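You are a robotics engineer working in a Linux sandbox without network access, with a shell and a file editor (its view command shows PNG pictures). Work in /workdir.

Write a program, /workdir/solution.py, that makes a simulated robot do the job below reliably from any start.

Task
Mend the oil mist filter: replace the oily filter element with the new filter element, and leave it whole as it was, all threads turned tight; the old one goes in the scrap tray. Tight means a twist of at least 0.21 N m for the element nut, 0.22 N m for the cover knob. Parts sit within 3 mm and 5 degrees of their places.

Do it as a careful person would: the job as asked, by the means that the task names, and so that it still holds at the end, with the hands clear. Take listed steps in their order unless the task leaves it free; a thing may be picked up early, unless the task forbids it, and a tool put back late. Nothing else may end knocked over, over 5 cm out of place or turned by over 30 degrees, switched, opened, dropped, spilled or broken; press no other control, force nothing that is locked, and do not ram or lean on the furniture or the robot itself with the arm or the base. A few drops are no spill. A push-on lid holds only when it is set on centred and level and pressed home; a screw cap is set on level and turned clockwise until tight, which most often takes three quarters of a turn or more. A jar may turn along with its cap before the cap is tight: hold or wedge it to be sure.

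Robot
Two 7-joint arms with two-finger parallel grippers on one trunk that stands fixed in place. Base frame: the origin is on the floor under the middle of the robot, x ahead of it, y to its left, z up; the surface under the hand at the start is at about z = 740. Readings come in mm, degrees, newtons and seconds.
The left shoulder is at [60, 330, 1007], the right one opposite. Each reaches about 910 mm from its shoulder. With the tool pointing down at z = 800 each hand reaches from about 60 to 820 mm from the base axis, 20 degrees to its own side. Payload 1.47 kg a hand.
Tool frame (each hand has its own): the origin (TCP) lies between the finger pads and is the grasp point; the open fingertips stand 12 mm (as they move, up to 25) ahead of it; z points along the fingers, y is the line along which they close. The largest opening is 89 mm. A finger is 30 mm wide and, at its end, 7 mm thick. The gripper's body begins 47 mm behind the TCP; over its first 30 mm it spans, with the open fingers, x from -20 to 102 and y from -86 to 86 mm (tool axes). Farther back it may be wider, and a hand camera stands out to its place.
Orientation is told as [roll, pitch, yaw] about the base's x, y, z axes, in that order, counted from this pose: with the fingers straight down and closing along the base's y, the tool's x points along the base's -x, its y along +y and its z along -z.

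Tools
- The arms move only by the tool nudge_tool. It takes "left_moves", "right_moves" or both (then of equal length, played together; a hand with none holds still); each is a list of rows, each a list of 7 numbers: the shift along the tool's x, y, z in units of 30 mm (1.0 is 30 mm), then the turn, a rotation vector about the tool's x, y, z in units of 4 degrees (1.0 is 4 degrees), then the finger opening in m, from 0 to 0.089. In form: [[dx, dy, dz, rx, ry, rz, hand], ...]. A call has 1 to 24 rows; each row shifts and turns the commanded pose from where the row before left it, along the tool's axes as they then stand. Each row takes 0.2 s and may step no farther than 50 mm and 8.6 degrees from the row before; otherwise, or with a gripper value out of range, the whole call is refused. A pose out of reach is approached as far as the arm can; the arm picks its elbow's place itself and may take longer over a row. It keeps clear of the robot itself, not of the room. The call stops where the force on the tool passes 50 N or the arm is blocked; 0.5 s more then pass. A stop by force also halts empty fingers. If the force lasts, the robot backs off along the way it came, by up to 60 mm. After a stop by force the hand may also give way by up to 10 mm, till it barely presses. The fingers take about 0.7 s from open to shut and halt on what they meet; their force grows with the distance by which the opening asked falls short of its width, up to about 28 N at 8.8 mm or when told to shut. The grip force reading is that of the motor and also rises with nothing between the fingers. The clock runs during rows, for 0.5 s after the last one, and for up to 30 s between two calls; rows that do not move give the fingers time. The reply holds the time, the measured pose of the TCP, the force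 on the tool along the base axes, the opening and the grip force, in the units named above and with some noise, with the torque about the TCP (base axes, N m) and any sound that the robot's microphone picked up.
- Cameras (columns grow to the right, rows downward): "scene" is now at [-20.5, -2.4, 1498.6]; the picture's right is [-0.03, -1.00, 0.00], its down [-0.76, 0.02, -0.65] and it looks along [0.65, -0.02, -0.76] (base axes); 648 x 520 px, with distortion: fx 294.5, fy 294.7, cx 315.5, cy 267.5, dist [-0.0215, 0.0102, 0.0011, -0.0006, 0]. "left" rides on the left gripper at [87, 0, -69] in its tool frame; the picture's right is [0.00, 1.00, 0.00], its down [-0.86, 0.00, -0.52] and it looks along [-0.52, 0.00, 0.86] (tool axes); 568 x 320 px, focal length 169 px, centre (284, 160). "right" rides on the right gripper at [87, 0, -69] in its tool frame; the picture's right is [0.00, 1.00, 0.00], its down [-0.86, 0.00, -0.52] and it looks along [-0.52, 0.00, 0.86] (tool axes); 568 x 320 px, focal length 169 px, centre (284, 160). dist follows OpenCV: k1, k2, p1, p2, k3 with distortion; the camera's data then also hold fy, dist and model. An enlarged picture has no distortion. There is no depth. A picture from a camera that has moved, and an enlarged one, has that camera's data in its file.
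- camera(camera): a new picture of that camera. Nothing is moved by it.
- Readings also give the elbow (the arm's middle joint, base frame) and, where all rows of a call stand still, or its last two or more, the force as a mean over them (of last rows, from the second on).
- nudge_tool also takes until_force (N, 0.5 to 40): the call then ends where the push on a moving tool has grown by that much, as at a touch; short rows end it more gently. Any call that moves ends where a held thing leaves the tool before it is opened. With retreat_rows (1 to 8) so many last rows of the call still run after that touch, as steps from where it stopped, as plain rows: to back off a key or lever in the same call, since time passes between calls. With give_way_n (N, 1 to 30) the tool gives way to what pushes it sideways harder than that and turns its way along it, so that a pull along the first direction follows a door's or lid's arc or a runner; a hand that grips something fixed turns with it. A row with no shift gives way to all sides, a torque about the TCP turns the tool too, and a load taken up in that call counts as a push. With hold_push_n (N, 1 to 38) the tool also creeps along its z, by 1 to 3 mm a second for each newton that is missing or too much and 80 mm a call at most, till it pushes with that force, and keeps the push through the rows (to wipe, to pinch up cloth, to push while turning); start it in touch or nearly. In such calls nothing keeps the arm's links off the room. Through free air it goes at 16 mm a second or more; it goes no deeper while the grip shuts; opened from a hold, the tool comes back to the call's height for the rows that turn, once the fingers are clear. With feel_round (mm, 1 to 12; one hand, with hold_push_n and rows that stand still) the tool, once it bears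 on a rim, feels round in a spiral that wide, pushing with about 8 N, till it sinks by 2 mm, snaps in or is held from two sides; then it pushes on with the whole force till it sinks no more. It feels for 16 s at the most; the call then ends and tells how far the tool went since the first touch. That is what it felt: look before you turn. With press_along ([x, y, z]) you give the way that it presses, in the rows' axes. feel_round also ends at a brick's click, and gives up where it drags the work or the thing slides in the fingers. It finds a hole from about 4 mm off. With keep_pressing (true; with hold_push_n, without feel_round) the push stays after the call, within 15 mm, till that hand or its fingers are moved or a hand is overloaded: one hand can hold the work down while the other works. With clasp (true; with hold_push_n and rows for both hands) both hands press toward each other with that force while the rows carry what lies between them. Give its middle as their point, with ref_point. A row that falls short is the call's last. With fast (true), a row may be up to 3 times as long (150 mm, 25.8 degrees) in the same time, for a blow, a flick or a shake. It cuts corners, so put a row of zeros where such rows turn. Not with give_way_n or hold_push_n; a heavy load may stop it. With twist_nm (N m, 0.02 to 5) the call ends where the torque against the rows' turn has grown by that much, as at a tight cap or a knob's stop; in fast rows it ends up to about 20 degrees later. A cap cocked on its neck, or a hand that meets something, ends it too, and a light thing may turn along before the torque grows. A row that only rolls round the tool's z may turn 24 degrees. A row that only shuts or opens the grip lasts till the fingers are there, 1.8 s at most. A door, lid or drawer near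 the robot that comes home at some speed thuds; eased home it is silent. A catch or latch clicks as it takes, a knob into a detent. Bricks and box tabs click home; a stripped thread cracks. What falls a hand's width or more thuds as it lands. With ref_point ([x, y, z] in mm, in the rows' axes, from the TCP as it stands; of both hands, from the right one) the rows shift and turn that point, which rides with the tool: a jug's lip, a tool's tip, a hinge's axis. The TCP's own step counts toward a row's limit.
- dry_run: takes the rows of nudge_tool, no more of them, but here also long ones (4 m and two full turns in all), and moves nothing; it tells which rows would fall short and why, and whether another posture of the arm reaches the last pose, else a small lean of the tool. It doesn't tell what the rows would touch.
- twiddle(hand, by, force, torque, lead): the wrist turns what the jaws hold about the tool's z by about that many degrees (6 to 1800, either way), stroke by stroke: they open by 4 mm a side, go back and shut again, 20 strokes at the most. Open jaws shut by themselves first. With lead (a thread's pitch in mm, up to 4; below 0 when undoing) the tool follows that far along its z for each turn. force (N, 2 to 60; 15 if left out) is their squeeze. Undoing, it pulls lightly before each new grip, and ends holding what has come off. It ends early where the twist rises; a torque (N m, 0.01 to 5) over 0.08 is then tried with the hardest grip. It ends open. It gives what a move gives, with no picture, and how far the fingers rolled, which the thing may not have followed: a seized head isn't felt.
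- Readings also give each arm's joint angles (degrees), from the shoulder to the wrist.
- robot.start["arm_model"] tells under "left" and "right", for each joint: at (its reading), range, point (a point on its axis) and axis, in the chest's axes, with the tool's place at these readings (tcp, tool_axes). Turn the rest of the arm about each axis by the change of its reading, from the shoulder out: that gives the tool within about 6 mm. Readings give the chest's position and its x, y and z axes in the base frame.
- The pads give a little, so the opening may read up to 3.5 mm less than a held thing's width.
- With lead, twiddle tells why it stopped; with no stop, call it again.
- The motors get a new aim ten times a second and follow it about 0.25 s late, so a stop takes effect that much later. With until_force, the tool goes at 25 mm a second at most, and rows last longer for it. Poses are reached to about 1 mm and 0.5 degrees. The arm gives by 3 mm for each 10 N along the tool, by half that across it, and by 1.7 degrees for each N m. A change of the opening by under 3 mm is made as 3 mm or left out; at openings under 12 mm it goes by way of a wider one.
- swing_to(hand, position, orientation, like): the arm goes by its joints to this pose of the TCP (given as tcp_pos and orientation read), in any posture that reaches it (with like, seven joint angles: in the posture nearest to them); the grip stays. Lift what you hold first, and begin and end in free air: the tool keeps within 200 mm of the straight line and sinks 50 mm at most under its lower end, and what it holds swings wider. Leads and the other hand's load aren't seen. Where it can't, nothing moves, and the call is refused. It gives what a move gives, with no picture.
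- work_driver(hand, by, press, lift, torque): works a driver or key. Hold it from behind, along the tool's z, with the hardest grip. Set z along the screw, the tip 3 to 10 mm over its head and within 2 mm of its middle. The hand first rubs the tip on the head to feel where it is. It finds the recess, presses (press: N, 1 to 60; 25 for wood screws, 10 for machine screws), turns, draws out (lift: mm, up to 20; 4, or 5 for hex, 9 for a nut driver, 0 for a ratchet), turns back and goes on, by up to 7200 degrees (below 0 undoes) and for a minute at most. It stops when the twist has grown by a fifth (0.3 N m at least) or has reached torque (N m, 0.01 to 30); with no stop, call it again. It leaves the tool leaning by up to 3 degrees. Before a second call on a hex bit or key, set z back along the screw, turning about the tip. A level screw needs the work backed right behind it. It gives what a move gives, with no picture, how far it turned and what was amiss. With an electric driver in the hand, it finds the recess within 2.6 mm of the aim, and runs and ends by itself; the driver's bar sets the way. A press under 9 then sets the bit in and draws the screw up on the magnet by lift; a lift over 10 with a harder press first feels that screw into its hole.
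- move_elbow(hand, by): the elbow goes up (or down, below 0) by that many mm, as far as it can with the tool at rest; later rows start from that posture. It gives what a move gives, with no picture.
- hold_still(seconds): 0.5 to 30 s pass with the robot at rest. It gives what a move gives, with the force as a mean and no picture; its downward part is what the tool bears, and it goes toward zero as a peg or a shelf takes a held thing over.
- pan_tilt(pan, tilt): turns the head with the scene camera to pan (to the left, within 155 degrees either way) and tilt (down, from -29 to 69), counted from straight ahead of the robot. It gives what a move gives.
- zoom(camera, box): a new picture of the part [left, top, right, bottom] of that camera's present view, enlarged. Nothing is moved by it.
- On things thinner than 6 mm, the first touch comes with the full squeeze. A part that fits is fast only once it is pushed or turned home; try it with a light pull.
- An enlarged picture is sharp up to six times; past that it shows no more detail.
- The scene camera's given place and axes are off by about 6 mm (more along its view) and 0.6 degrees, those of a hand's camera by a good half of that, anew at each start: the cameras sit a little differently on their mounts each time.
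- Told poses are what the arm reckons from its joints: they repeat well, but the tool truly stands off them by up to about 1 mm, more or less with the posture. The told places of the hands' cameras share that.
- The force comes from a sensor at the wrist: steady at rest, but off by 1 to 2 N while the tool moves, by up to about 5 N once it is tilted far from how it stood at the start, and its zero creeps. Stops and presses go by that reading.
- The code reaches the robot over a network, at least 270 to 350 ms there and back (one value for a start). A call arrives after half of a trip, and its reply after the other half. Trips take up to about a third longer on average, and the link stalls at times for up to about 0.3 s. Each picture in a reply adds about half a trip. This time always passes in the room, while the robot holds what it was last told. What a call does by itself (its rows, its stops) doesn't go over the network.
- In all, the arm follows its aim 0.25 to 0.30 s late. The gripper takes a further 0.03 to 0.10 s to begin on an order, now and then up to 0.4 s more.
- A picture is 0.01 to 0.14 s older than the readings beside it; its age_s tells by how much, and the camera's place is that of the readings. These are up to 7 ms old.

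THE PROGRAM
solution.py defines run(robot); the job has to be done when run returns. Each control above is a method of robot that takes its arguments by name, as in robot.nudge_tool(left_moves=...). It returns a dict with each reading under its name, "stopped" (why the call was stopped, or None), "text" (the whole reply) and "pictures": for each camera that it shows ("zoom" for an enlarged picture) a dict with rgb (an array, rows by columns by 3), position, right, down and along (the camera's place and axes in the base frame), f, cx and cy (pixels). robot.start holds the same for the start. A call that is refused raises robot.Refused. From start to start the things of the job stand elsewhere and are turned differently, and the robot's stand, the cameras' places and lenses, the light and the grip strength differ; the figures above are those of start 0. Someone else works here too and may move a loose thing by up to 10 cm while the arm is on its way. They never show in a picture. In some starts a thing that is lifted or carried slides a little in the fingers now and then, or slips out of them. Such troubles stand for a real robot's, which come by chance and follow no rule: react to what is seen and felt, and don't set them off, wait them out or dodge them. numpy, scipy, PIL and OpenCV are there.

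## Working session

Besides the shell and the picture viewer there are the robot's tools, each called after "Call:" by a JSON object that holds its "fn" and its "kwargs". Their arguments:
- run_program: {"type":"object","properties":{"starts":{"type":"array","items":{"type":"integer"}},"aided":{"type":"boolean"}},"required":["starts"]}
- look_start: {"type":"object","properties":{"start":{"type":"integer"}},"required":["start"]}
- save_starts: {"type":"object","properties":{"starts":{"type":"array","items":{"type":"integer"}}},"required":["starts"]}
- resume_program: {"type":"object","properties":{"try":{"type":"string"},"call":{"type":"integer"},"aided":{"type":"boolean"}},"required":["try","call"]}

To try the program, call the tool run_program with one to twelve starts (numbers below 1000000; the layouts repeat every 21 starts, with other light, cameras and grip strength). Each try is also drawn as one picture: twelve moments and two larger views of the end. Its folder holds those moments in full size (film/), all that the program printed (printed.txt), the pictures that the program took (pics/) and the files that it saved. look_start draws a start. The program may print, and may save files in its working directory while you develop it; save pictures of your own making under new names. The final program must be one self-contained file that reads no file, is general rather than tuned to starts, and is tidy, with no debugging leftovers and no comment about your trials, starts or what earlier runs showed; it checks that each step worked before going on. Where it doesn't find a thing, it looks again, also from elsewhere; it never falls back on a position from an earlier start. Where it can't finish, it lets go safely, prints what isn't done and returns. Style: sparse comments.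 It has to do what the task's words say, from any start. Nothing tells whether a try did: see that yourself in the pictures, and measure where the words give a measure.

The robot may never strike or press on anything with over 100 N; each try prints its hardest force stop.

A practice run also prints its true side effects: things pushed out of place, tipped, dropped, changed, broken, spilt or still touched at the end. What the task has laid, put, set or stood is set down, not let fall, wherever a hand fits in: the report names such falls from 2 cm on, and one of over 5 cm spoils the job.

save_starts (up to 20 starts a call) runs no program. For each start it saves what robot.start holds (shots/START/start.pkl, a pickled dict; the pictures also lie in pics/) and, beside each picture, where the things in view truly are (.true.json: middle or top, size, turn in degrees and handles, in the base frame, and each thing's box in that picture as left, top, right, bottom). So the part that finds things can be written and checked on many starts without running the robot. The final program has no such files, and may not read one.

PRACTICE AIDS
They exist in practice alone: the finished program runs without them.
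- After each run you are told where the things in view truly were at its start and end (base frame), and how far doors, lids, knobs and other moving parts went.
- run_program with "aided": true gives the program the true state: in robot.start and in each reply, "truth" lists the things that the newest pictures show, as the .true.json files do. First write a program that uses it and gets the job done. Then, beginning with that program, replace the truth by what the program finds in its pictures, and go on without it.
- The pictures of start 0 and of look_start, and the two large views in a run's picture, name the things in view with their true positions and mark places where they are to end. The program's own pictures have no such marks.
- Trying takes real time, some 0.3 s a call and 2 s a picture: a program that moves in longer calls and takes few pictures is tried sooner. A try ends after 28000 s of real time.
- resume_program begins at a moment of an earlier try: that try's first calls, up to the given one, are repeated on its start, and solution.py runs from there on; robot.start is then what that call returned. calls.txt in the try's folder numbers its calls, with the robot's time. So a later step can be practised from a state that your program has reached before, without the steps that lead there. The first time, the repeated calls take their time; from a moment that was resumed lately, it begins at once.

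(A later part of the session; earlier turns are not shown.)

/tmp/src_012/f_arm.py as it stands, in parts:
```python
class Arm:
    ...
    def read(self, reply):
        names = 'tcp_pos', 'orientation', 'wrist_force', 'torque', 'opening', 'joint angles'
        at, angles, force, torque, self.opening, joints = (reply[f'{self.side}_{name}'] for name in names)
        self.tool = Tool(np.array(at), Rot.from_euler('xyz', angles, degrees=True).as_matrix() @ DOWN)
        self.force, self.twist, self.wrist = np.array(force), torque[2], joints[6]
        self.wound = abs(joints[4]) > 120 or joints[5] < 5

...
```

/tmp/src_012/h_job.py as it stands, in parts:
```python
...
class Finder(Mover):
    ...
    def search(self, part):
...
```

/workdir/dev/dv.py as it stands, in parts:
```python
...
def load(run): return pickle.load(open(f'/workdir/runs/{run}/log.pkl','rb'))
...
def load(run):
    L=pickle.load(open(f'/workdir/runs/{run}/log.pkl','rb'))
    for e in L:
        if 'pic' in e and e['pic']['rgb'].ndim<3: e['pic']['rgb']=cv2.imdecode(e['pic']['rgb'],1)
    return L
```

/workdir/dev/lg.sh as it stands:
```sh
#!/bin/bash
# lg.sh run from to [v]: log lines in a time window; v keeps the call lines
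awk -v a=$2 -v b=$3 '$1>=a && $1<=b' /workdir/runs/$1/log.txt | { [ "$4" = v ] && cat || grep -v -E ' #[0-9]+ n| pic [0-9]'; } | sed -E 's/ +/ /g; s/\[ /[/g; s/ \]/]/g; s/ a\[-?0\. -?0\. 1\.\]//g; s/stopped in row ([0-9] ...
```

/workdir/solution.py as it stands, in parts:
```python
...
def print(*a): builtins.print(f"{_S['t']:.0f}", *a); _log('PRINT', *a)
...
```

```bash
cd /workdir; cp /tmp/solution_012.py solution.py; python3 - <<'E'
import glob
for f in sorted(glob.glob('runs/013_*/exp.txt')):
    print(f); last=None; line=''
    for l in open(f):
        if l.startswith('['): line+=' '+l.strip()[:150]; continue
        tag,rest=l.split(' hand '); w=rest.split()
        t=tag.split()[0]
        if t!=last and t in('undo0','undo1','undo2','nip','loose','released'): line+=f'\n  {t} gf{w[8]}:'
        elif t!=last: line+=f' {t}'
        last=t
        line+=f' {float(w[2])*100:.0f}/{float(w[10]):.0f}'
    print(line)
E
```

```text
runs/013_start10/exp.txt
 start 1/-90
  undo0 gfNone: 0/-90 -24/-90 -21/-90 -19/-90 -13/-90 -19/-90 -24/-90 -30/-90 -33/-90 -33/-90 -31/-90
  loose gfNone: -29/-84 regrip -2/-84 stopped -16/-85
  nip gfNone: 0/-85 30/-85 20/-85 18/-85 11/-85 15/-85 22/-85 28/-85 30/-85 23/-85 22/-85 18/-85 19/-85 27/-85 31/-85 33/-85 24/-85 24/-85 18/-85 10/-85 16/-85 19/-85 27/-85 29/-85 26/-85
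  released gfNone: 0/-85
  undo1 gfNone: 1/-85 -21/-85 -18/-85 -11/-85 -14/-85 -21/-85 -26/-85 -29/-85 -32/-85 -30/-85 -28/-85
  released gfNone: 0/-85 ['clock: 385.2', 'fingers rolled: 1.0', 'strokes: 2', 'stopped: the twist at the wrist rose to the torque asked for'] twiddled 0/-85
  undo2 gfNone: -1/-85 -29/-85 -25/-85 -24/-85 -20/-85 -20/-85 -18/-85 -18/-85 -26/-85 -30/-85 -28/-85
runs/013_start15/exp.txt
 start -1/-90
  undo0 gfNone: 1/-90 -18/-90 -13/-90 -21/-90 -28/-90 -30/-90 -34/-90 -32/-89 -28/-89 -27/-89 -23/-89
  loose gfNone: -4/-60 regrip -1/-60 stopped -19/-74
  nip gfNone: -3/-74 23/-76 26/-79 27/-82 23/-83 25/-83 21/-83 14/-83 18/-83 26/-83 29/-84 33/-85 33/-87 30/-88 24/-88 19/-88 16/-88 11/-88 14/-88 24/-88 30/-88 26/-88 23/-88 20/-88 16/-88
  released gfNone: -1/-88
  undo1 gfNone: 2/-88 -15/-88 -23/-88 -27/-88 -31/-88 -30/-88 -28/-87 -27/-87 -25/-87 -23/-87 -21/-87
  released gfNone: -1/-87 ['clock: 348.5', 'fingers rolled: 17.0', 'strokes: 2', 'stopped: the twist at the wrist rose to the torque asked for'] twiddled -2/-88
  undo2 gfNone: -1/-88 -22/-88 -19/-88 -14/-88 -18/-88 -24/-88 -29/-88 -32/-88 -32/-87 -30/-87 -25/-87
runs/013_start16/exp.txt
 start 2/-90
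  undo0 gfNone: -3/-90 -26/-90 -31/-90 -33/-90 -34/-90 -32/-90 -28/-90 -26/-90 -21/-90 -19/-90 -16/-90
  loose gfNone: -16/-87 regrip 0/-87 stopped -16/-87
  nip gfNone: 0/-87 14/-87 20/-87 28/-87 29/-87 27/-87 26/-87 19/-87 16/-87 11/-87 13/-87 21/-87 28/-87 27/-87 21/-87 21/-87 17/-87 21/-87 28/-87 31/-87 29/-87 22/-87 21/-87 17/-87 5/-87
  released gfNone: -1/-87
  undo1 gfNone: -1/-87 -33/-87 -31/-87 -32/-87 -28/-87 -26/-87 -20/-87 -20/-87 -18/-87 -10/-87 -14/-87
  released gfNone: 0/-87 ['clock: 330.1', 'fingers rolled: 120.0', 'strokes: 2'] twiddled 0/-88
  undo2 gfNone: 2/-88 -22/-87 -19/-87 -16/-87 -17/-87 -22/-87 -27/-87 -31/-87 -32/-87 -28/-87 -28/-87
runs/013_start19/exp.txt
 start 2/-90
  undo0 gfNone: 0/-90 -17/-90 -15/-90 -21/-90 -27/-90 -30/-90 -32/-90 -32/-90 -27/-89 -26/-89 -23/-89
  loose gfNone: -20/-80 regrip 0/-80 stopped -21/-83
  nip gfNone: -1/-83 30/-83 24/-83 21/-83 17/-83 10/-83 15/-83 23/-83 30/-84 21/-84 24/-84 16/-84 18/-84 22/-84 26/-84 29/-84 25/-84 26/-84 23/-84 17/-84 10/-84 16/-84 22/-84 30/-84 27/-84
  released gfNone: 0/-84
  undo1 gfNone: 0/-84 -19/-84 -14/-84 -21/-84 -27/-84 -31/-84 -33/-84 -33/-83 -32/-82 -28/-80 -26/-78
  released gfNone: -1/-78 ['clock: 341.4', 'fingers rolled: 11.0', 'strokes: 2', 'stopped: the twist at the wrist rose to the torque asked for'] twiddled 2/-83
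  undo2 gfNone: 2/-83 -25/-83 -21/-83 -17/-83 -17/-83 -16/-83 -14/-83 -25/-83 -26/-83 -29/-83 -29/-81
runs/013_start21/exp.txt
 start 1/-90
  undo0 gfNone: -4/-90 -21/-90 -27/-90 -32/-90 -33/-90 -32/-90 -27/-90 -25/-90 -24/-90 -20/-90 -19/-90
  loose gfNone: -24/-84 regrip -1/-84 stopped -17/-84
  nip gfNone: -3/-84 22/-84 17/-84 7/-84 9/-84 11/-84 25/-84 25/-85 23/-85 21/-85 16/-85 10/-85 21/-85 27/-85 29/-85 25/-86 21/-86 18/-86 11/-86 5/-86 13/-86 18/-86 31/-86 22/-86 21/-86
  released gfNone: -2/-86
  undo1 gfNone: 0/-86 -16/-86 -20/-86 -26/-86 -29/-86 -29/-86 -33/-85 -31/-84 -24/-84 -22/-84 -24/-84
  released gfNone: -3/-84 ['clock: 334.0', 'fingers rolled: 1.0', 'strokes: 2', 'stopped: the twist at the wrist rose to the torque asked for'] twiddled 1/-84
  undo2 gfNone: -2/-84 -21/-84 -18/-84 -18/-84 -19/-84 -25/-84 -31/-84 -31/-84 -32/-83 -31/-81 -27/-79
runs/013_start23/exp.txt
 start -1/-90
  undo0 gfNone: 1/-90 -17/-90 -9/-90 -22/-90 -26/-90 -31/-90 -31/-90 -30/-90 -27/-90 -24/-90 -22/-90
  loose gfNone: -21/-85 regrip 0/-85 stopped -27/-85
  nip gfNone: 0/-85 32/-85 25/-85 22/-85 20/-85 14/-85 11/-85 15/-85 23/-85 28/-85 25/-85 21/-85 18/-85 13/-85 20/-85 29/-85 30/-85 29/-85 24/-85 19/-85 15/-85 11/-85 15/-86 22/-86 33/-86
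  released gfNone: 0/-86
  undo1 gfNone: 1/-86 -16/-85 -14/-85 -21/-85 -26/-85 -28/-85 -31/-85 -31/-85 -26/-85 -27/-85 -20/-85
  released gfNone: -1/-85 ['clock: 350.6', 'fingers rolled: 1.0', 'strokes: 2', 'stopped: the twist at the wrist rose to the torque asked for'] twiddled 0/-85
  undo2 gfNone: -1/-85 -24/-85 -22/-85 -15/-85 -15/-85 -15/-85 -23/-85 -28/-85 -29/-85 -32/-85 -29/-85
runs/013_start28/exp.txt
 start -1/-90
  undo0 gfNone: -2/-90 -12/-90 -26/-90 -19/-90 -18/-90 -16/-90 -12/-90 -17/-90 -22/-90 -29/-90 -30/-90
  loose gfNone: -28/-88 regrip -2/-88 stopped -19/-88
  nip gfNone: 0/-88 24/-88 17/-88 16/-88 13/-88 20/-88 25/-88 30/-88 28/-88 20/-88 17/-88 12/-88 22/-88 24/-88 29/-88 25/-88 21/-88 17/-88 11/-88 12/-88 16/-88 22/-88 27/-88 22/-88 18/-88
  released gfNone: -1/-88
  undo1 gfNone: 0/-88 -24/-88 -22/-88 -20/-88 -16/-88 -16/-88 -23/-88 -28/-88 -32/-88 -32/-88 -34/-88
  released gfNone: -1/-88 ['clock: 350.4', 'fingers rolled: 1.0', 'strokes: 2', 'stopped: the twist at the wrist rose to the torque asked for'] twiddled -2/-88
  undo2 gfNone: 2/-88 -33/-88 -30/-88 -25/-88 -23/-88 -23/-88 -17/-88 -17/-88 -21/-88 -27/-88 -32/-88
runs/013_start3/exp.txt
 start 0/-90
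  undo0 gfNone: -1/-90 -20/-90 -25/-90 -28/-90 -31/-90 -29/-90 -28/-90 -26/-90 -21/-90 -18/-90 -18/-90
  loose gfNone: -18/-86 regrip 0/-86 stopped -29/-84
  nip gfNone: 1/-84 31/-85 31/-85 28/-85 21/-85 20/-85 10/-85 15/-85 21/-85 26/-85 22/-85 21/-85 21/-85 13/-85 11/-85 26/-85 31/-85 31/-85 29/-86 21/-86 20/-86 13/-86 10/-86 17/-86 23/-86
  released gfNone: 0/-86
  undo1 gfNone: 0/-86 -15/-86 -22/-86 -28/-86 -30/-86 -32/-85 -30/-85 -28/-85 -25/-85 -22/-85 -20/-85
  released gfNone: 0/-85 ['clock: 336.0', 'fingers rolled: 17.0', 'strokes: 2', 'stopped: the twist at the wrist rose to the torque asked for'] twiddled 0/-86
  undo2 gfNone: -1/-86 -19/-85 -19/-85 -18/-85 -24/-85 -30/-85 -31/-85 -33/-85 -30/-85 -29/-85 -27/-85
```

```bash
cd /workdir; for r in runs/01[12]_*; do echo -n "$r "; awk '/> take_off element nut/{p=1;n++} p&&/ #[0-9]+ n15/{for(i=1;i<=NF;i++) if($i=="tq") printf "%s ", $(i+1)} p&&/comes_free/{printf "[%s] ", $NF} /< take_off|> park|PRINT/{if(p) printf "| "; p=0}' $r/log.txt; echo; done; W=200 dev/lg.sh 012_start28 215 235 v | head -30; grep -l grasp_force runs/*/printed.txt | head
```

```text
runs/011_start1 0.02 0.02 0.02 0.01 0.02 -0.02 0.03 [False] 0.0 [True] | 
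runs/011_start10 -0.01 0.0 0.04 0.03 0.03 0.03 0.0 [False] 0.01 [True] | -0.01 [True] | 
runs/011_start11 -0.21 -0.01 0.0 0.03 0.04 0.02 -0.01 [False] -0.01 [False] 0.0 [True] | 
runs/011_start12 -0.01 | | | | | | | | | | | | | | 
runs/011_start13 -0.02 -0.01 0.01 0.0 -0.01 0.02 0.0 [False] -0.02 [True] | 
runs/011_start14 -0.03 -0.03 0.03 0.03 0.01 0.02 0.01 [False] 0.0 [True] | 
runs/011_start3 -0.03 -0.03 0.02 -0.03 0.02 0.03 0.01 [False] 0.0 [True] | 
runs/011_start4 -0.02 -0.02 0.02 0.02 0.02 0.03 0.03 [False] -0.01 [True] | 
runs/011_start6 -0.04 0.02 -0.04 -0.03 0.02 0.0 0.02 [False] -0.01 [True] | 
runs/011_start7 -0.02 0.01 -0.01 -0.02 -0.02 0.03 0.04 [False] 0.01 [True] | 
runs/011_start8 -0.02 -0.02 -0.01 0.01 0.03 0.04 0.01 [False] 0.0 [True] | 
runs/011_start9 -0.03 -0.03 0.03 0.02 0.02 0.0 0.02 [False] 0.0 [True] | 
runs/012_start12 -0.01 0.0 -0.01 -0.03 0.02 -0.02 0.02 [False] -0.01 [True] | 
runs/012_start13 0.03 0.0 0.0 -0.01 -0.01 0.01 0.03 [False] 0.01 [True] | 
runs/012_start15 0.02 0.02 -0.02 0.01 0.02 0.01 0.02 [False] -0.01 [True] | 
runs/012_start16 -0.01 0.03 0.04 0.03 0.03 0.04 0.03 [False] 0.0 [True] | 
runs/012_start17 0.01 0.01 0.02 0.02 0.02 0.02 0.02 [False] -0.01 [True] | 
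runs/012_start19 0.04 0.0 0.03 0.06 0.04 0.04 0.04 [False] 0.03 [True] | 
runs/012_start21 0.0 0.03 -0.01 0.01 -0.01 -0.02 -0.03 [False] 0.01 [True] | 
runs/012_start23 0.03 -0.02 0.04 0.03 0.0 0.03 0.03 [False] -0.01 [True] | 
runs/012_start26 -0.02 -0.03 0.03 -0.02 -0.03 -0.02 0.03 [False] 0.0 [True] | 
runs/012_start28 -0.02 -0.03 -0.03 -0.03 -0.03 -0.04 -0.04 [False] -0.02 [True] | 
runs/012_start3 0.03 -0.02 -0.01 0.03 -0.01 0.02 0.0 [False] 0.03 [False] 0.0 [True] | 
runs/012_start8 -0.01 -0.02 0.03 0.04 0.04 0.04 0.02 [False] 0.01 [True] | 
 215.4 #101 n1 [590.1, 80.5, 897.2] [0.0, -0.2, 1.8] f [0. -1.2 0.] tq -0.02 op 28.1 q [34, 94, -18, 62, -141]
 219.3 #102 n15 [590.1, 80.5, 896.8] [0.0, 0.0, -57.9] f [0.1 -3.1 0.1] tq -0.02 op 27.8 q [-14, 94, 7, 60, 143]
 223.2 #103 n14 [590.7, 81.7, 897.8] [0.0, -0.3, 9.1] f [-0.3 -0.4 -0.2] tq -0.01 op 37.7 q [33, 94, -18, 62, -134]
 224.5 #104 n1 [590.7, 80.8, 898.1] [-0.1, -0.3, 9.3] f [0.1 -1.6 0.] tq -0.01 op 27.8 q [33, 94, -18, 62, -134]
 228.3 #105 n15 [590.5, 80.4, 899.3] [0.1, -0.3, -50.4] f [-0.4 -3.7 0.1] tq -0.03 op 27.8 q [-15, 94, 8, 60, 150]
 232.2 #106 n14 [590.4, 81.4, 899.2] [-0.1, -0.2, 9.2] f [-0.7 -0.2 0.2] tq -0.01 op 37.7 q [33, 94, -18, 62, -134]
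 233.5 #107 n1 [590.6, 81.0, 899.4] [-0.2, -0.2, 9.3] f [0.2 -1.4 0.] tq -0.01 op 28.1 q [33, 94, -18, 62, -134]
runs/003_start0/printed.txt
```

```bash
cd /workdir && W=190 dev/lg.sh 013_start10 180 215; echo; grep -o "leaflet.\{0,80\}" runs/013_start15/log.txt | head -3; python3 - <<'E'
import pickle
L=pickle.load(open('/workdir/runs/013_start15/log.pkl','rb'))
for v in L:
    o=[o for o in v['truth'] if 'leaflet' in o['name']]
    print(round(v['t']),v['tag'],v['p'].round(),o[0]['centre'] if o else None,o[0]['t'] if o else '')
E
```

```text
 180.0 = feel 888.16 -> False at [689.8 81.6 888.7] f[0. 0.3 -1.4]
 185.7 = feel 1005.00 -> False at [690.2 81.6 1007.2] f[0.3 0.3 -1.8]
 185.7 > unwind 
 185.7 > park 
 185.7 > put_down [..] [..]
 185.7 = choose_place [..] [..] -> ([660. 320. 750.] -0.95)
 196.4 = feel 848.00 -> True at [659.8 319.7 853.3] f[0.2 0.4 -0.8]
 196.4 PRINT filter cover: something is in the way
 196.4 > let_go 
 199.2 = feel 740.00 -> True at [660. 319.8 852.4] f[0. 0.2 -0.8]
 202.6 > find filter cover
 202.6 > unwind 
 202.6 > search filter cover
 205.2 = resting_poses . filter cover [..] 3 -> (P[662. 318. 798.] P[286. 42. 774.] a[-0.1 0.99 0.] P[286. 130. 774.] a[0.1 0.99 0.]) TRUE [662.0, 318.0, 798.0] yaw-72.0 tilt0 @205.2

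9  [ 520.  132. 1070.] None 
11  [ 520.  132. 1070.] None 
29  [ 468.  320. 1050.] None 
33 calibrate_camera [ 553.  164. 1039.] [943.0, 133.0, 873.0] 33.1
38 calibrate_camera [638. 135. 965.] [943.0, 133.0, 873.0] 38.0
41 calibrate_camera [638. 135. 966.] [943.0, 133.0, 873.0] 40.7
44 calibrate_camera [638. 135. 966.] [943.0, 133.0, 873.0] 44.3
50 find/confirm/locate_filter [567. 156. 951.] [943.0, 133.0, 873.0] 49.9
151 park/put_down/measure_grip [579. 260. 796.] [943.0, 133.0, 873.0] 151.2
164 find/confirm [580. 259. 814.] [943.0, 133.0, 873.0] 163.6
167 find/confirm/locate_filter [567. 155. 950.] [943.0, 133.0, 873.0] 167.2
195 park/put_down/measure_grip [561.  -0. 849.] [943.0, 133.0, 873.0] 194.8
209 find/confirm [561.  -0. 885.] [943.0, 133.0, 873.0] 208.8
212 confirm/locate_filter [568. 155. 920.] [943.0, 133.0, 873.0] 212.4
```

```bash
cd /workdir && W=230 dev/lg.sh 013_start10 172 203 v | cut -c1-200; grep -h -A3 leaflet shots/15/pics/*.true.json | head -5; python3 -c "
import json,glob
for f in glob.glob('/workdir/shots/15/pics/*.true.json'):
  for o in json.load(open(f))['things']:
    if 'leaflet' in o['name']: print(o)"; W=200 dev/lg.sh 013_start15 0 34 v; cat runs/013_start15/printed.txt; grep grasp_force runs/003_start0/printed.txt | head -5
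```

```text
 176.2 #77 n19 [690.3, 81.7, 881.2] [-0.1, 20.0, 158.6] f [0. 0.2 -0.7] tq -0.01 op 83.5 q [5, 94, -5, 34, 3]
 176.2 = feel 880.16 -> False at [690.3 81.7 881.2] f[0. 0.2 -0.7]
 176.2 = settle T[690.3 81.9 880.2] b-21 t20 0.70  at [690.3 81.7 881.2] f[0. 0.2 -0.7]
 178.3 #78 n1 [690.2, 81.8, 881.2] [-0.1, 20.0, 158.6] f [-0.1 0.3 -0.7] tq -0.01 op 57.6 q [5, 94, -5, 34, 3]
 178.3 > lift 
 180.0 #79 n4 [689.8, 81.6, 888.7] [-0.1, 20.0, 158.6] f [0. 0.3 -1.4] tq -0.02 op 57.6 q [5, 94, -5, 35, 3]
 180.0 = feel 888.16 -> False at [689.8 81.6 888.7] f[0. 0.3 -1.4]
 185.7 #80 n24 [690.2, 81.6, 1007.2] [-0.1, 20.0, 158.6] f [0.3 0.3 -1.8] tq -0.03 op 57.6 q [6, 84, -4, 51, 2]
 185.7 = feel 1005.00 -> False at [690.2 81.6 1007.2] f[0.3 0.3 -1.8]
 185.7 > unwind 
 185.7 > park 
 185.7 > put_down [..] [..]
 185.7 = choose_place [..] [..] -> ([660. 320. 750.] -0.95)
 190.4 #82 n13 [659.2, 320.4, 930.1] [0.1, 19.9, 179.0] f [0. 0.1 -1.5] tq -0.01 op 57.6 q [-2, 112, 1, 34, -1]
 194.9 #83 n17 [659.5, 319.7, 853.8] [0.1, 20.0, 179.4] f [0.4 0.2 -0.4] tq -0.01 op 57.6 q [-2, 116, 2, 22, -1] STOP17 uf
 196.4 #84 n2 [659.8, 319.7, 853.3] [0.1, 19.9, 179.4] f [0.2 0.4 -0.8] tq -0.02 op 57.6 q [-2, 116, 2, 22, -1] STOP2 uf
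 196.4 = feel 848.00 -> True at [659.8 319.7 853.3] f[0.2 0.4 -0.8]
 196.4 PRINT filter cover: something is in the way
 196.4 > let_go 
 197.8 #85 n24 [659.8, 319.8, 852.9] [0.1, 19.9, 179.4] f [0.1 0.5 -1.6] tq -0.02 op 57.6 q [-2, 116, 2, 22, -1] STOP3 uf
 199.2 #86 n24 [660.0, 319.8, 852.4] [0.1, 20.0, 179.4] f [0. 0.2 -0.8] tq -0.01 op 57.6 q [-2, 116, 2, 22, -1] STOP3 uf
 199.2 = feel 740.00 -> True at [660. 319.8 852.4] f[0. 0.2 -0.8]
 200.5 #87 n1 [659.4, 319.8, 852.5] [0.1, 19.9, 179.4] f [0. 0.2 -0.8] tq -0.01 op 73.2 q [-2, 116, 2, 22, -1]
 202.6 #88 n6 [659.8, 320.1, 980.4] [0.1, 19.9, 179.4] f [0.2 0.2 -0.8] tq -0.01 op 73.2 q [-2, 108, 1, 41, 0]
 202.6 > find filter cover
 202.6 > unwind 
 202.6 > search filter cover
 0.0 > survey 
 0.9 #1 n1 [375.9, -108.8, 1127.4] [0.1, 0.0, -0.1] f [-0.1 0. -0.] tq 0.0 op 88.8 q [-15, 108, -4, 89, -141]
 3.8 #2 n9 [249.6, -449.3, 1099.8] [0.2, -0.1, -0.1] f [0.6 0.3 0.1] tq 0.0 op 88.8 q [-31, 130, -31, 113, -161]
 7.5 #3 n0 [520.1, 131.6, 1069.6] [0.2, 34.8, 156.8] f [0.2 0. 0.2] tq -0.02 op 88.8 q [10, 134, 7, 31, -5]
 9.1 #4 n3 [520.0, 131.6, 1069.7] [0.1, 34.8, 156.7] f [0.2 0.1 0.3] tq -0.03 op 88.8 q [10, 134, 7, 31, -5]
 9.1 pic 0
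 10.9 #6 n2 [520.0, 131.6, 1069.7] [0.1, 34.8, 156.7] f [0.2 0.1 0.3] tq -0.03 op 88.8 q [10, 134, 7, 31, -5]
 10.9 pic 1
 10.9 = resting_poses . new element [..] 1 -> (P[726. 2. 780.] a[-0. -0. -1.]) TRUE [728.0, -3.0, 780.0] yaw134.0 tilt0 @10.9
 29.4 #12 n7 [467.7, 319.9, 1049.9] [0.2, 25.0, 178.4] f [0.2 0.2 0.3] tq -0.01 op 88.8 q [1, 142, 1, 46, -1]
 29.4 pic 2
 29.4 > calibrate_camera 
 33.1 #14 n7 [552.8, 164.0, 1038.8] [-0.1, 24.8, 161.4] f [0.2 0.2 0.2] tq -0.02 op 88.8 q [10, 124, 2, 40, -2]
 33.1 pic 3
left_grasp_force: 0.1
right_grasp_force: 0.1
left_grasp_force: 0.1
right_grasp_force: 0.1
left_grasp_force: 0.1
```

```bash
cd /workdir && python3 - <<'E'
import pickle,glob
for s in range(20):
    d=pickle.load(open(f'shots/{s}/start.pkl','rb')); print(s,d['left_tcp_pos'],d['right_tcp_pos'],end=' | ' if s%2==0 else '\n')
for r in sorted(glob.glob('runs/01[123]_*/log.pkl')):
    L=pickle.load(open(r,'rb')); seq=[]
    for v in L:
        o=[o for o in v['truth'] if 'leaflet' in o['name']]
        if o and (not seq or seq[-1][1:]!=(o[0]['centre'],o[0]['yaw'])): seq.append((round(v['t']),o[0]['centre'],o[0]['yaw']))
    print(r[5:16],seq)
E
```

```text
0 [331.6, 208.3, 1185.4] [377.3, -103.6, 1110.5] | 1 [323.5, 220.9, 1166.0] [376.6, -107.4, 1137.4]
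2 [343.3, 613.0, 1098.6] [362.7, -147.6, 1184.9] | 3 [349.5, 176.7, 1145.1] [372.2, -120.2, 1150.0]
4 [358.3, 157.9, 1097.6] [372.6, -121.7, 1106.4] | 5 [309.4, 240.0, 1198.4] [388.1, -49.7, 1103.1]
6 [345.0, 185.4, 1188.2] [383.8, -75.9, 1168.8] | 7 [367.9, 134.0, 1161.6] [366.5, -138.0, 1144.1]
8 [401.4, 230.1, 1100.2] [384.8, -72.5, 1201.0] | 9 [417.1, 201.1, 1102.9] [350.0, -176.5, 1098.2]
10 [362.6, 149.0, 1112.4] [338.4, -197.5, 1182.7] | 11 [356.9, 160.1, 1139.3] [361.4, -148.9, 1125.8]
12 [367.1, 137.8, 1179.4] [358.7, -155.9, 1184.9] | 13 [387.1, 253.6, 1123.4] [376.8, -108.0, 1102.8]
14 [356.9, 161.5, 1135.6] [377.2, -105.0, 1099.3] | 15 [354.8, 166.4, 1165.3] [376.0, -108.7, 1127.3]
16 [381.9, 260.8, 1132.0] [369.7, -129.7, 1177.3] | 17 [357.2, 160.0, 1143.0] [369.6, -128.9, 1175.3]
18 [411.6, 319.9, 1112.1] [385.7, -67.2, 1155.5] | 19 [346.8, 182.3, 1194.3] [362.7, -147.3, 1139.0]
011_start1/ [(9, [890.0, 180.0, 873.0], -90.0)]
011_start10 [(28, [990.0, 80.0, 873.0], -90.0)]
011_start11 [(28, [940.0, 130.0, 873.0], -90.0)]
011_start12 [(29, [940.0, 130.0, 873.0], -90.0)]
011_start13 [(28, [990.0, 180.0, 873.0], -90.0)]
011_start14 [(27, [940.0, 130.0, 873.0], -90.0)]
011_start3/ [(8, [890.0, 180.0, 873.0], -90.0)]
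011_start4/ [(28, [990.0, 130.0, 873.0], -90.0)]
011_start6/ [(9, [890.0, 180.0, 873.0], -90.0)]
011_start7/ [(8, [890.0, 80.0, 873.0], -90.0)]
011_start8/ [(28, [990.0, 180.0, 873.0], -90.0)]
011_start9/ [(8, [893.0, 85.0, 873.0], -90.0)]
012_start12 [(27, [940.0, 130.0, 873.0], -90.0)]
012_start13 [(27, [990.0, 180.0, 873.0], -90.0)]
012_start15 [(26, [943.0, 133.0, 873.0], -90.0)]
012_start16 [(26, [990.0, 180.0, 873.0], -90.0)]
012_start17 [(26, [990.0, 130.0, 873.0], -90.0)]
012_start19 [(26, [940.0, 130.0, 873.0], -90.0)]
012_start21 [(9, [890.0, 180.0, 873.0], -90.0)]
012_start23 [(26, [940.0, 130.0, 873.0], -90.0)]
012_start26 [(9, [890.0, 180.0, 873.0], -90.0)]
012_start28 [(10, [890.0, 80.0, 873.0], -90.0)]
012_start3/ [(9, [890.0, 180.0, 873.0], -90.0)]
012_start8/ [(28, [990.0, 180.0, 873.0], -90.0)]
013_start10 [(34, [990.0, 80.0, 873.0], -90.0)]
013_start15 [(33, [943.0, 133.0, 873.0], -90.0)]
013_start16 [(33, [990.0, 180.0, 873.0], -90.0)]
013_start19 [(33, [940.0, 130.0, 873.0], -90.0)]
013_start21 [(9, [890.0, 180.0, 873.0], -90.0)]
013_start23 [(33, [940.0, 130.0, 873.0], -90.0)]
013_start28 [(10, [890.0, 80.0, 873.0], -90.0)]
013_start3/ [(9, [890.0, 180.0, 873.0], -90.0)]
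```

```bash
cd /workdir && for r in 012_start16 012_start23 012_start19 012_start21; do echo $r; awk '/> nip_up element/{p=1} p&&/ #[0-9]+ n/{n++; if(n%4==0) print} /< nip_up/{p=0}' runs/$r/log.txt | sed -E 's/ +/ /g' | head -6| cut -c1-140; r2=${r/012/013}; echo $r2; grep " n3 " runs/$r2/log.txt | tail -42 | head -20 | awk 'NR%4==0' | sed -E 's/ +/ /g' | cut -c1-140; done
```

```text
012_start16
 653.0 #311 n3 [688.9, 179.8, 899.0] [0.2, 0.2, -145.6] f [ 0.6 0. -0. ] tq 0.17 op 28.1 q [3, 74, -2, 67, 49]
 658.8 #315 n3 [688.9, 179.9, 899.0] [0.1, 0.3, -157.6] f [ 0.3 0.1 -0.2] tq 0.06 op 27.7 q [5, 74, -4, 67, 38]
 664.5 #319 n3 [689.0, 180.1, 899.0] [0.0, 0.3, -169.6] f [ 0.6 -0.2 -0.3] tq 0.19 op 27.7 q [7, 74, -5, 68, 26]
 670.3 #323 n3 [689.0, 180.1, 898.8] [-0.1, 0.4, 178.2] f [ 0.4 0.2 -0.2] tq 0.16 op 28.1 q [9, 74, -6, 67, 15]
 676.1 #327 n3 [689.1, 180.2, 898.7] [-0.2, 0.5, 166.5] f [ 0.4 0.3 -0.4] tq 0.2 op 27.7 q [11, 74, -8, 67, 4]
 681.8 #331 n3 [689.3, 180.1, 898.7] [-0.4, 0.5, 154.6] f [ 0.7 1.6 -0.2] tq 0.19 op 28.1 q [13, 74, -9, 67, -7]
013_start16
 259.4 #144 n3 [689.8, 180.3, 897.9] [0.1, -0.1, -39.8] f [-0. -0.4 -0.1] tq 0.27 op 28.1 q [-25, 73, 17, 69, 145]
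 267.2 #152 n3 [689.7, 180.4, 897.9] [0.1, -0.2, -52.3] f [ 0.1 -0.2 -0. ] tq 0.14 op 27.7 q [-22, 73, 16, 69, 133]
 274.8 #160 n3 [689.7, 180.6, 897.8] [0.1, -0.2, -64.0] f [ 0.3 -0.2 -0. ] tq 0.22 op 28.1 q [-20, 73, 14, 68, 122]
 282.4 #168 n3 [689.7, 181.0, 897.7] [0.2, -0.1, -76.0] f [ 0.4 0.1 -0.1] tq 0.29 op 27.4 q [-18, 74, 13, 68, 111]
 289.9 #176 n3 [689.9, 180.5, 897.7] [0.0, -0.1, -88.3] f [ 0.6 -0.2 -0. ] tq 0.22 op 28.1 q [-16, 73, 11, 68, 99]
012_start23
 658.8 #306 n3 [640.0, 130.3, 898.6] [-0.1, -0.2, -157.9] f [-0.6 -0.1 1. ] tq 0.14 op 28.1 q [27, 85, -16, 65, 51]
 664.9 #310 n3 [640.1, 130.3, 898.6] [-0.2, -0.1, -170.0] f [-0.1 -0.3 1. ] tq 0.14 op 27.2 q [29, 85, -18, 65, 39]
 670.9 #314 n3 [640.3, 130.3, 898.6] [-0.1, -0.1, 178.2] f [-0.4 -0.5 0.7] tq 0.14 op 28.1 q [31, 85, -19, 66, 28]
 677.1 #318 n3 [639.9, 130.3, 898.5] [-0.2, -0.4, 166.2] f [-0.4 -0.2 0.7] tq 0.11 op 27.6 q [32, 84, -20, 66, 17]
 683.3 #322 n3 [640.0, 130.3, 898.5] [-0.2, -0.4, 154.2] f [-0.4 -0.2 0.8] tq 0.21 op 28.1 q [34, 84, -22, 66, 6]
 689.3 #326 n3 [639.9, 130.4, 898.4] [0.1, 0.0, 142.1] f [-0.1 -0.8 0.5] tq 0.01 op 27.6 q [38, 85, -24, 67, -5]
013_start23
 270.2 #146 n3 [639.7, 130.9, 898.0] [0.0, 0.1, -48.4] f [0.1 0.2 0.5] tq 0.12 op 27.6 q [-23, 85, 14, 64, 142]
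 278.6 #154 n3 [639.8, 131.1, 897.9] [0.0, 0.1, -60.1] f [-0.3 -0. 0.8] tq 0.26 op 28.1 q [-21, 85, 13, 64, 131]
 286.9 #162 n3 [640.1, 130.7, 897.9] [-0.1, 0.2, -71.9] f [-0.4 -0.5 0.5] tq 0.21 op 27.6 q [-19, 85, 11, 64, 120]
 295.0 #170 n3 [640.1, 131.0, 897.8] [-0.2, 0.0, -84.1] f [-0.1 -0.3 0.4] tq 0.25 op 28.1 q [-17, 85, 10, 64, 109]
 303.3 #178 n3 [640.2, 130.3, 897.8] [-0.2, 0.2, -96.2] f [-0.1 0.4 0.4] tq 0.16 op 27.6 q [-15, 85, 9, 64, 98]
012_start19
 632.6 #295 n3 [640.1, 130.6, 898.4] [0.0, -0.1, -158.2] f [-0.5 -0.4 0.8] tq 0.19 op 28.1 q [27, 85, -16, 65, 50]
 638.5 #299 n3 [639.8, 130.5, 898.4] [0.0, 0.0, -170.5] f [-0.4 -0.5 0.7] tq 0.21 op 27.5 q [29, 85, -18, 65, 39]
013_start19
 265.2 #146 n3 [639.2, 131.6, 898.0] [0.0, 0.0, -49.0] f [ 0. -0.1 0.7] tq 0.18 op 27.5 q [-23, 86, 14, 64, 142]
 273.1 #154 n3 [639.4, 131.7, 897.8] [0.0, -0.3, -60.7] f [-0.6 -0.1 0.8] tq 0.27 op 28.1 q [-21, 86, 13, 64, 131]
 281.1 #162 n3 [639.8, 131.4, 897.7] [0.1, -0.2, -72.7] f [ 1.6 -0.1 0.9] tq 0.29 op 27.3 q [-19, 86, 11, 64, 119]
 288.9 #170 n3 [639.7, 132.2, 897.8] [0.2, -0.1, -84.9] f [3. 1.1 0.7] tq 0.26 op 28.1 q [-17, 86, 10, 63, 108]
 296.7 #178 n3 [640.0, 132.0, 898.0] [0.2, 0.2, -96.8] f [3.3 0.3 0.7] tq 0.25 op 27.5 q [-15, 86, 8, 63, 97]
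012_start21
 639.9 #302 n3 [589.6, 180.1, 898.5] [-0.1, 0.1, -168.5] f [ 0. -0.3 0.5] tq 0.15 op 28.1 q [-113, 102, -38, 67, 52]
 645.7 #306 n3 [589.6, 180.1, 898.4] [-0.2, 0.1, 179.3] f [-0. -0.2 0.4] tq 0.11 op 27.6 q [-111, 102, -40, 68, 41]
 651.5 #310 n3 [589.9, 180.1, 898.4] [-0.2, 0.2, 167.5] f [-0.2 -0.1 0.4] tq 0.26 op 28.1 q [-109, 102, -42, 69, 31]
 657.3 #314 n3 [589.9, 180.0, 898.3] [-0.2, 0.2, 155.3] f [ 0.1 -0.1 0.4] tq 0.09 op 27.6 q [-107, 101, -45, 70, 20]
 663.1 #318 n3 [589.8, 179.9, 898.3] [-0.2, 0.3, 143.5] f [-0.3 -0.6 0.4] tq 0.23 op 28.1 q [-105, 101, -46, 71, 9]
 669.7 #322 n3 [589.5, 180.1, 898.5] [-0.2, 0.2, 131.4] f [-0.4 -0.2 -2.5] tq 0.06 op 27.6 q [-104, 101, -48, 72, -2]
013_start21
 256.4 #144 n3 [589.6, 179.6, 896.2] [0.0, -0.1, -53.9] f [-0.1 -0.6 -3.3] tq 0.28 op 27.6 q [-18, 104, 7, 57, 137]
 264.1 #152 n3 [589.5, 179.8, 895.8] [-0.2, -0.2, -65.9] f [-0.5 -0.1 -2.7] tq 0.19 op 28.1 q [-16, 104, 7, 57, 125]
 271.7 #160 n3 [589.5, 179.9, 895.7] [-0.2, -0.1, -77.8] f [-0.6 -0.1 -2.9] tq 0.32 op 27.6 q [-14, 104, 6, 57, 114]
 279.3 #168 n3 [589.7, 180.6, 895.4] [-0.3, -0.5, -89.8] f [-0.3 0.3 -2.8] tq 0.14 op 27.6 q [-13, 104, 6, 57, 102]
 286.9 #176 n3 [589.7, 180.2, 895.8] [-0.2, -0.4, -101.8] f [-0.3 0. -2.6] tq 0.34 op 27.6 q [-11, 104, 5, 57, 91]
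```

```bash
cd /workdir && python3 - <<'E'
import re,glob,numpy as np
for f in sorted(glob.glob('runs/012_*/log.txt')):
    Q=[];T=[]
    for l in open(f):
        m=re.search(r' q \[(.*?)\]',l)
        if m and ' #' in l: Q.append(eval(m.group(1)));T.append(float(l.split()[0]))
    Q=np.array(Q[2:-2]);T=np.array(T[2:-2])
    bad=T[np.abs(Q[:,0])>70]
    print(f[5:16],'min',Q.min(0),'max',Q.max(0),'bad t',(bad.min(),bad.max()) if len(bad) else '', 'unwinds',len(re.findall(r'> unwind \n.* #',open(f).read())))
E
W=200 dev/lg.sh 012_start21 380 520 v | grep -E " #|> " | awk '{print}' | sed -E 's/ f \[.*q / q /' | cut -c1-120 | awk 'NR%2==1' | head -60
```

```text
012_start12 min [ -27   61  -45   16 -150] max [ 67 141  29  81 151] bad t  unwinds 0
012_start13 min [ -28   47  -36    7 -150] max [ 50 134  41  82 152] bad t  unwinds 0
012_start15 min [ -27   70  -44   18 -151] max [ 53 142  26  76 151] bad t  unwinds 0
012_start16 min [ -27   62  -46   16 -150] max [ 41 134  26  81 152] bad t  unwinds 0
012_start17 min [ -81   38  -24   -4 -151] max [ 34 134  27  83 151] bad t (np.float64(456.4), np.float64(456.4)) unwinds 0
012_start19 min [ -25   62  -47   16 -151] max [ 65 142  29  81 151] bad t  unwinds 0
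012_start21 min [-132   79  -65   19 -150] max [ 28 149  47  90 155] bad t (np.float64(396.4), np.float64(874.9)) unwinds 0
012_start23 min [ -27   65  -46   16 -150] max [ 64 142  30  79 152] bad t  unwinds 0
012_start26 min [ -35   92  -45   16 -151] max [ 38 149  22  68 151] bad t  unwinds 0
012_start28 min [ -77   54  -48   15 -150] max [ 37 148  64  81 151] bad t (np.float64(458.3), np.float64(541.6)) unwinds 0
012_start3/ min [ -39   66  -46   16 -150] max [ 32 148  25  67 151] bad t  unwinds 0
012_start8/ min [ -47   50  -72   19 -150] max [ 60 150  34  86 151] bad t  unwinds 0
 381.2 #182 n3 [533.0, -88.7, 864.3] [0.3, 30.0, 108.5] q [-2, 110, 42, 25, -67]
 383.9 = feel 821.79 -> False at [532.8 -88.3 821.] f[-0.3 -0.1 0.]
 387.3 #185 n8 [532.6, -88.2, 813.3] [0.2, 30.0, 108.5] q [3, 110, 47, 19, -74] STOP3 uf
 388.5 #186 n1 [532.6, -88.2, 813.2] [0.3, 30.0, 108.5] q [3, 110, 47, 19, -74]
 389.8 < put_down -> True
 389.8 > unwind 
 389.8 = choose_grasp oily element P[533.8 -88.8 784.] True -> G(T[533.8 -88.8 813.] b4 t30 [-14.5 -0. 25.1] p30 gap62) 
 393.3 < confirm -> P[533.1 -89. 784.] TRUE [533.0, -89.0, 784.0] yaw169.0 tilt0 @393.3
 393.3 > locate_tray 
 396.4 > achieve . new element
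 396.4 > unwind 
 396.4 = choose_grasp new element P[686. -18. 780.] True -> G(T[686. -18. 811.] b-29 t20 [-10.6 -0. 29.1] p20 gap62) TRU
 402.1 #195 n5 [685.4, -19.1, 854.0] [0.1, 20.0, 150.6] q [-128, 79, -54, 49, 28]
 402.1 < confirm -> P[686.3 -18.2 780.] TRUE [687.0, -18.0, 780.0] yaw30.0 tilt0 @402.1
 402.1 = choose_grasp new element P[686.3 -18.2 780.] True -> G(T[686.3 -18.2 811.] b-29 t20 [-10.6 -0. 29.1] p20 gap62)
 402.1 > reach_round G(T[686.3 -18.2 811.] b-29 t20 [-10.6 -0. 29.1] p20 gap62)
 407.6 #199 n11 [685.0, -18.7, 809.9] [0.1, 20.0, 150.6] q [-128, 80, -61, 46, 31]
 409.1 #200 n3 [685.8, -18.4, 810.4] [0.1, 20.0, 151.1] q [-128, 79, -61, 46, 31]
 411.1 > lift 
 412.8 = feel 819.00 -> False at [686.6 -18.4 818.5] f[-0.4 0. 0.]
 414.2 = feel 831.00 -> False at [686.5 -18.6 830.8] f[-0.4 0.4 0.1]
 414.2 > put_on_rod new element
 418.4 #204 n16 [521.8, 197.7, 988.9] [-0.3, 19.9, 164.2] q [-66, 130, -43, 50, 31]
 420.8 #206 n5 [589.0, 178.8, 988.8] [-0.4, 20.0, 164.2] q [-89, 117, -38, 48, 26]
 423.4 #208 n3 [587.8, 179.1, 987.3] [-0.3, 20.0, 164.2] q [-89, 117, -38, 48, 26]
 426.3 #210 n3 [588.9, 180.1, 986.9] [0.0, 20.5, 164.3] q [-89, 118, -38, 47, 26]
 429.2 #212 n3 [588.4, 180.1, 987.5] [-0.5, 20.4, 164.2] q [-89, 117, -38, 47, 26]
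 436.5 #214 n4 [587.3, 181.1, 876.6] [-0.4, 20.4, 164.2] q [-111, 124, -51, 33, 36]
 437.9 #215 n3 [588.7, 180.3, 876.6] [0.2, 20.0, 164.4] q [-111, 124, -50, 34, 35]
 442.2 #217 n6 [588.9, 180.2, 862.4] [0.1, 20.0, 164.4] q [-114, 124, -53, 32, 37] STOP3 uf
 442.2 < insert -> True
 445.2 #219 n4 [588.5, 181.0, 951.7] [0.2, 20.1, 164.5] q [-95, 120, -40, 42, 28]
 445.2 > find new element
 445.2 > confirm new element P[589.3 180.2 831.7]
 446.9 #220 n4 [543.7, 193.5, 952.4] [0.2, 20.1, 164.4] q [-78, 130, -40, 41, 29]
 446.9 < confirm -> P[589.3 180.3 831.7] TRUE [590.0, 180.0, 832.0] yaw43.0 tilt0 @446.9
 446.9 > achieve . pressure disc
 446.9 > unwind 
 446.9 = choose_grasp pressure disc P[578.7 380.2 754.] True -> G(T[578.7 380.2 774.9] b6 t0 [-0. -0. 20.9] p0 gap60) TR
 453.5 #224 n11 [578.4, 379.3, 817.5] [0.2, -0.1, -174.5] q [-118, 113, -44, 55, 29]
 453.5 < confirm -> P[578.4 380.1 754.] TRUE [579.0, 380.0, 754.0] yaw-69.0 tilt0 @453.5
 453.5 = choose_grasp pressure disc P[578.4 380.1 754.] True -> G(T[578.4 380.1 774.9] b6 t0 [-0. -0. 20.9] p0 gap60) TR
 453.5 > reach_round G(T[578.4 380.1 774.9] b6 t0 [-0. -0. 20.9] p0 gap60)
 459.3 #228 n12 [578.1, 379.9, 773.6] [0.2, 0.0, -174.6] q [-123, 114, -49, 51, 32]
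 460.7 #229 n3 [578.0, 380.1, 775.0] [0.2, 0.0, -174.6] q [-123, 114, -49, 51, 32]
 462.7 > lift 
 464.4 = feel 782.90 -> False at [577.7 380.2 782.3] f[-0.3 0.1 -0.2]
 466.9 = feel 819.00 -> False at [578.3 379.5 819.] f[-0.4 0.1 0.]
 466.9 > put_on_rod pressure disc
 470.0 #233 n11 [516.0, 200.5, 952.2] [-0.1, -0.4, 164.5] q [-90, 116, -28, 67, 22]
 472.8 #235 n5 [590.5, 180.3, 950.8] [-0.1, -0.2, 164.5] q [-110, 97, -34, 73, 23]
 475.1 #237 n3 [589.4, 180.4, 951.8] [-0.1, -0.2, 164.5] q [-109, 97, -34, 73, 23]
 478.6 = feel 901.52 -> False at [589.8 180.3 901.] f[-0.7 0.2 0.4]
 481.4 #240 n3 [588.6, 180.6, 902.0] [0.1, 0.1, 163.9] q [-112, 102, -38, 67, 25]
 485.7 #242 n13 [589.5, 180.8, 886.5] [0.1, 0.1, 163.9] q [-113, 103, -40, 66, 26] STOP10 uf
 487.0 = feel 876.52 -> True at [589.5 180.7 886.5] f[-0.4 0.1 0.8]
 488.5 #244 n1 [589.5, 180.8, 886.6] [0.1, 0.1, 164.4] q [-113, 103, -40, 66, 26]
 490.0 < put_on_rod -> True TRUE [591.0, 180.0, 930.0] yaw-90.0 tilt0 @472.8
 490.0 > unwind 
 490.0 > locate_filter 
```

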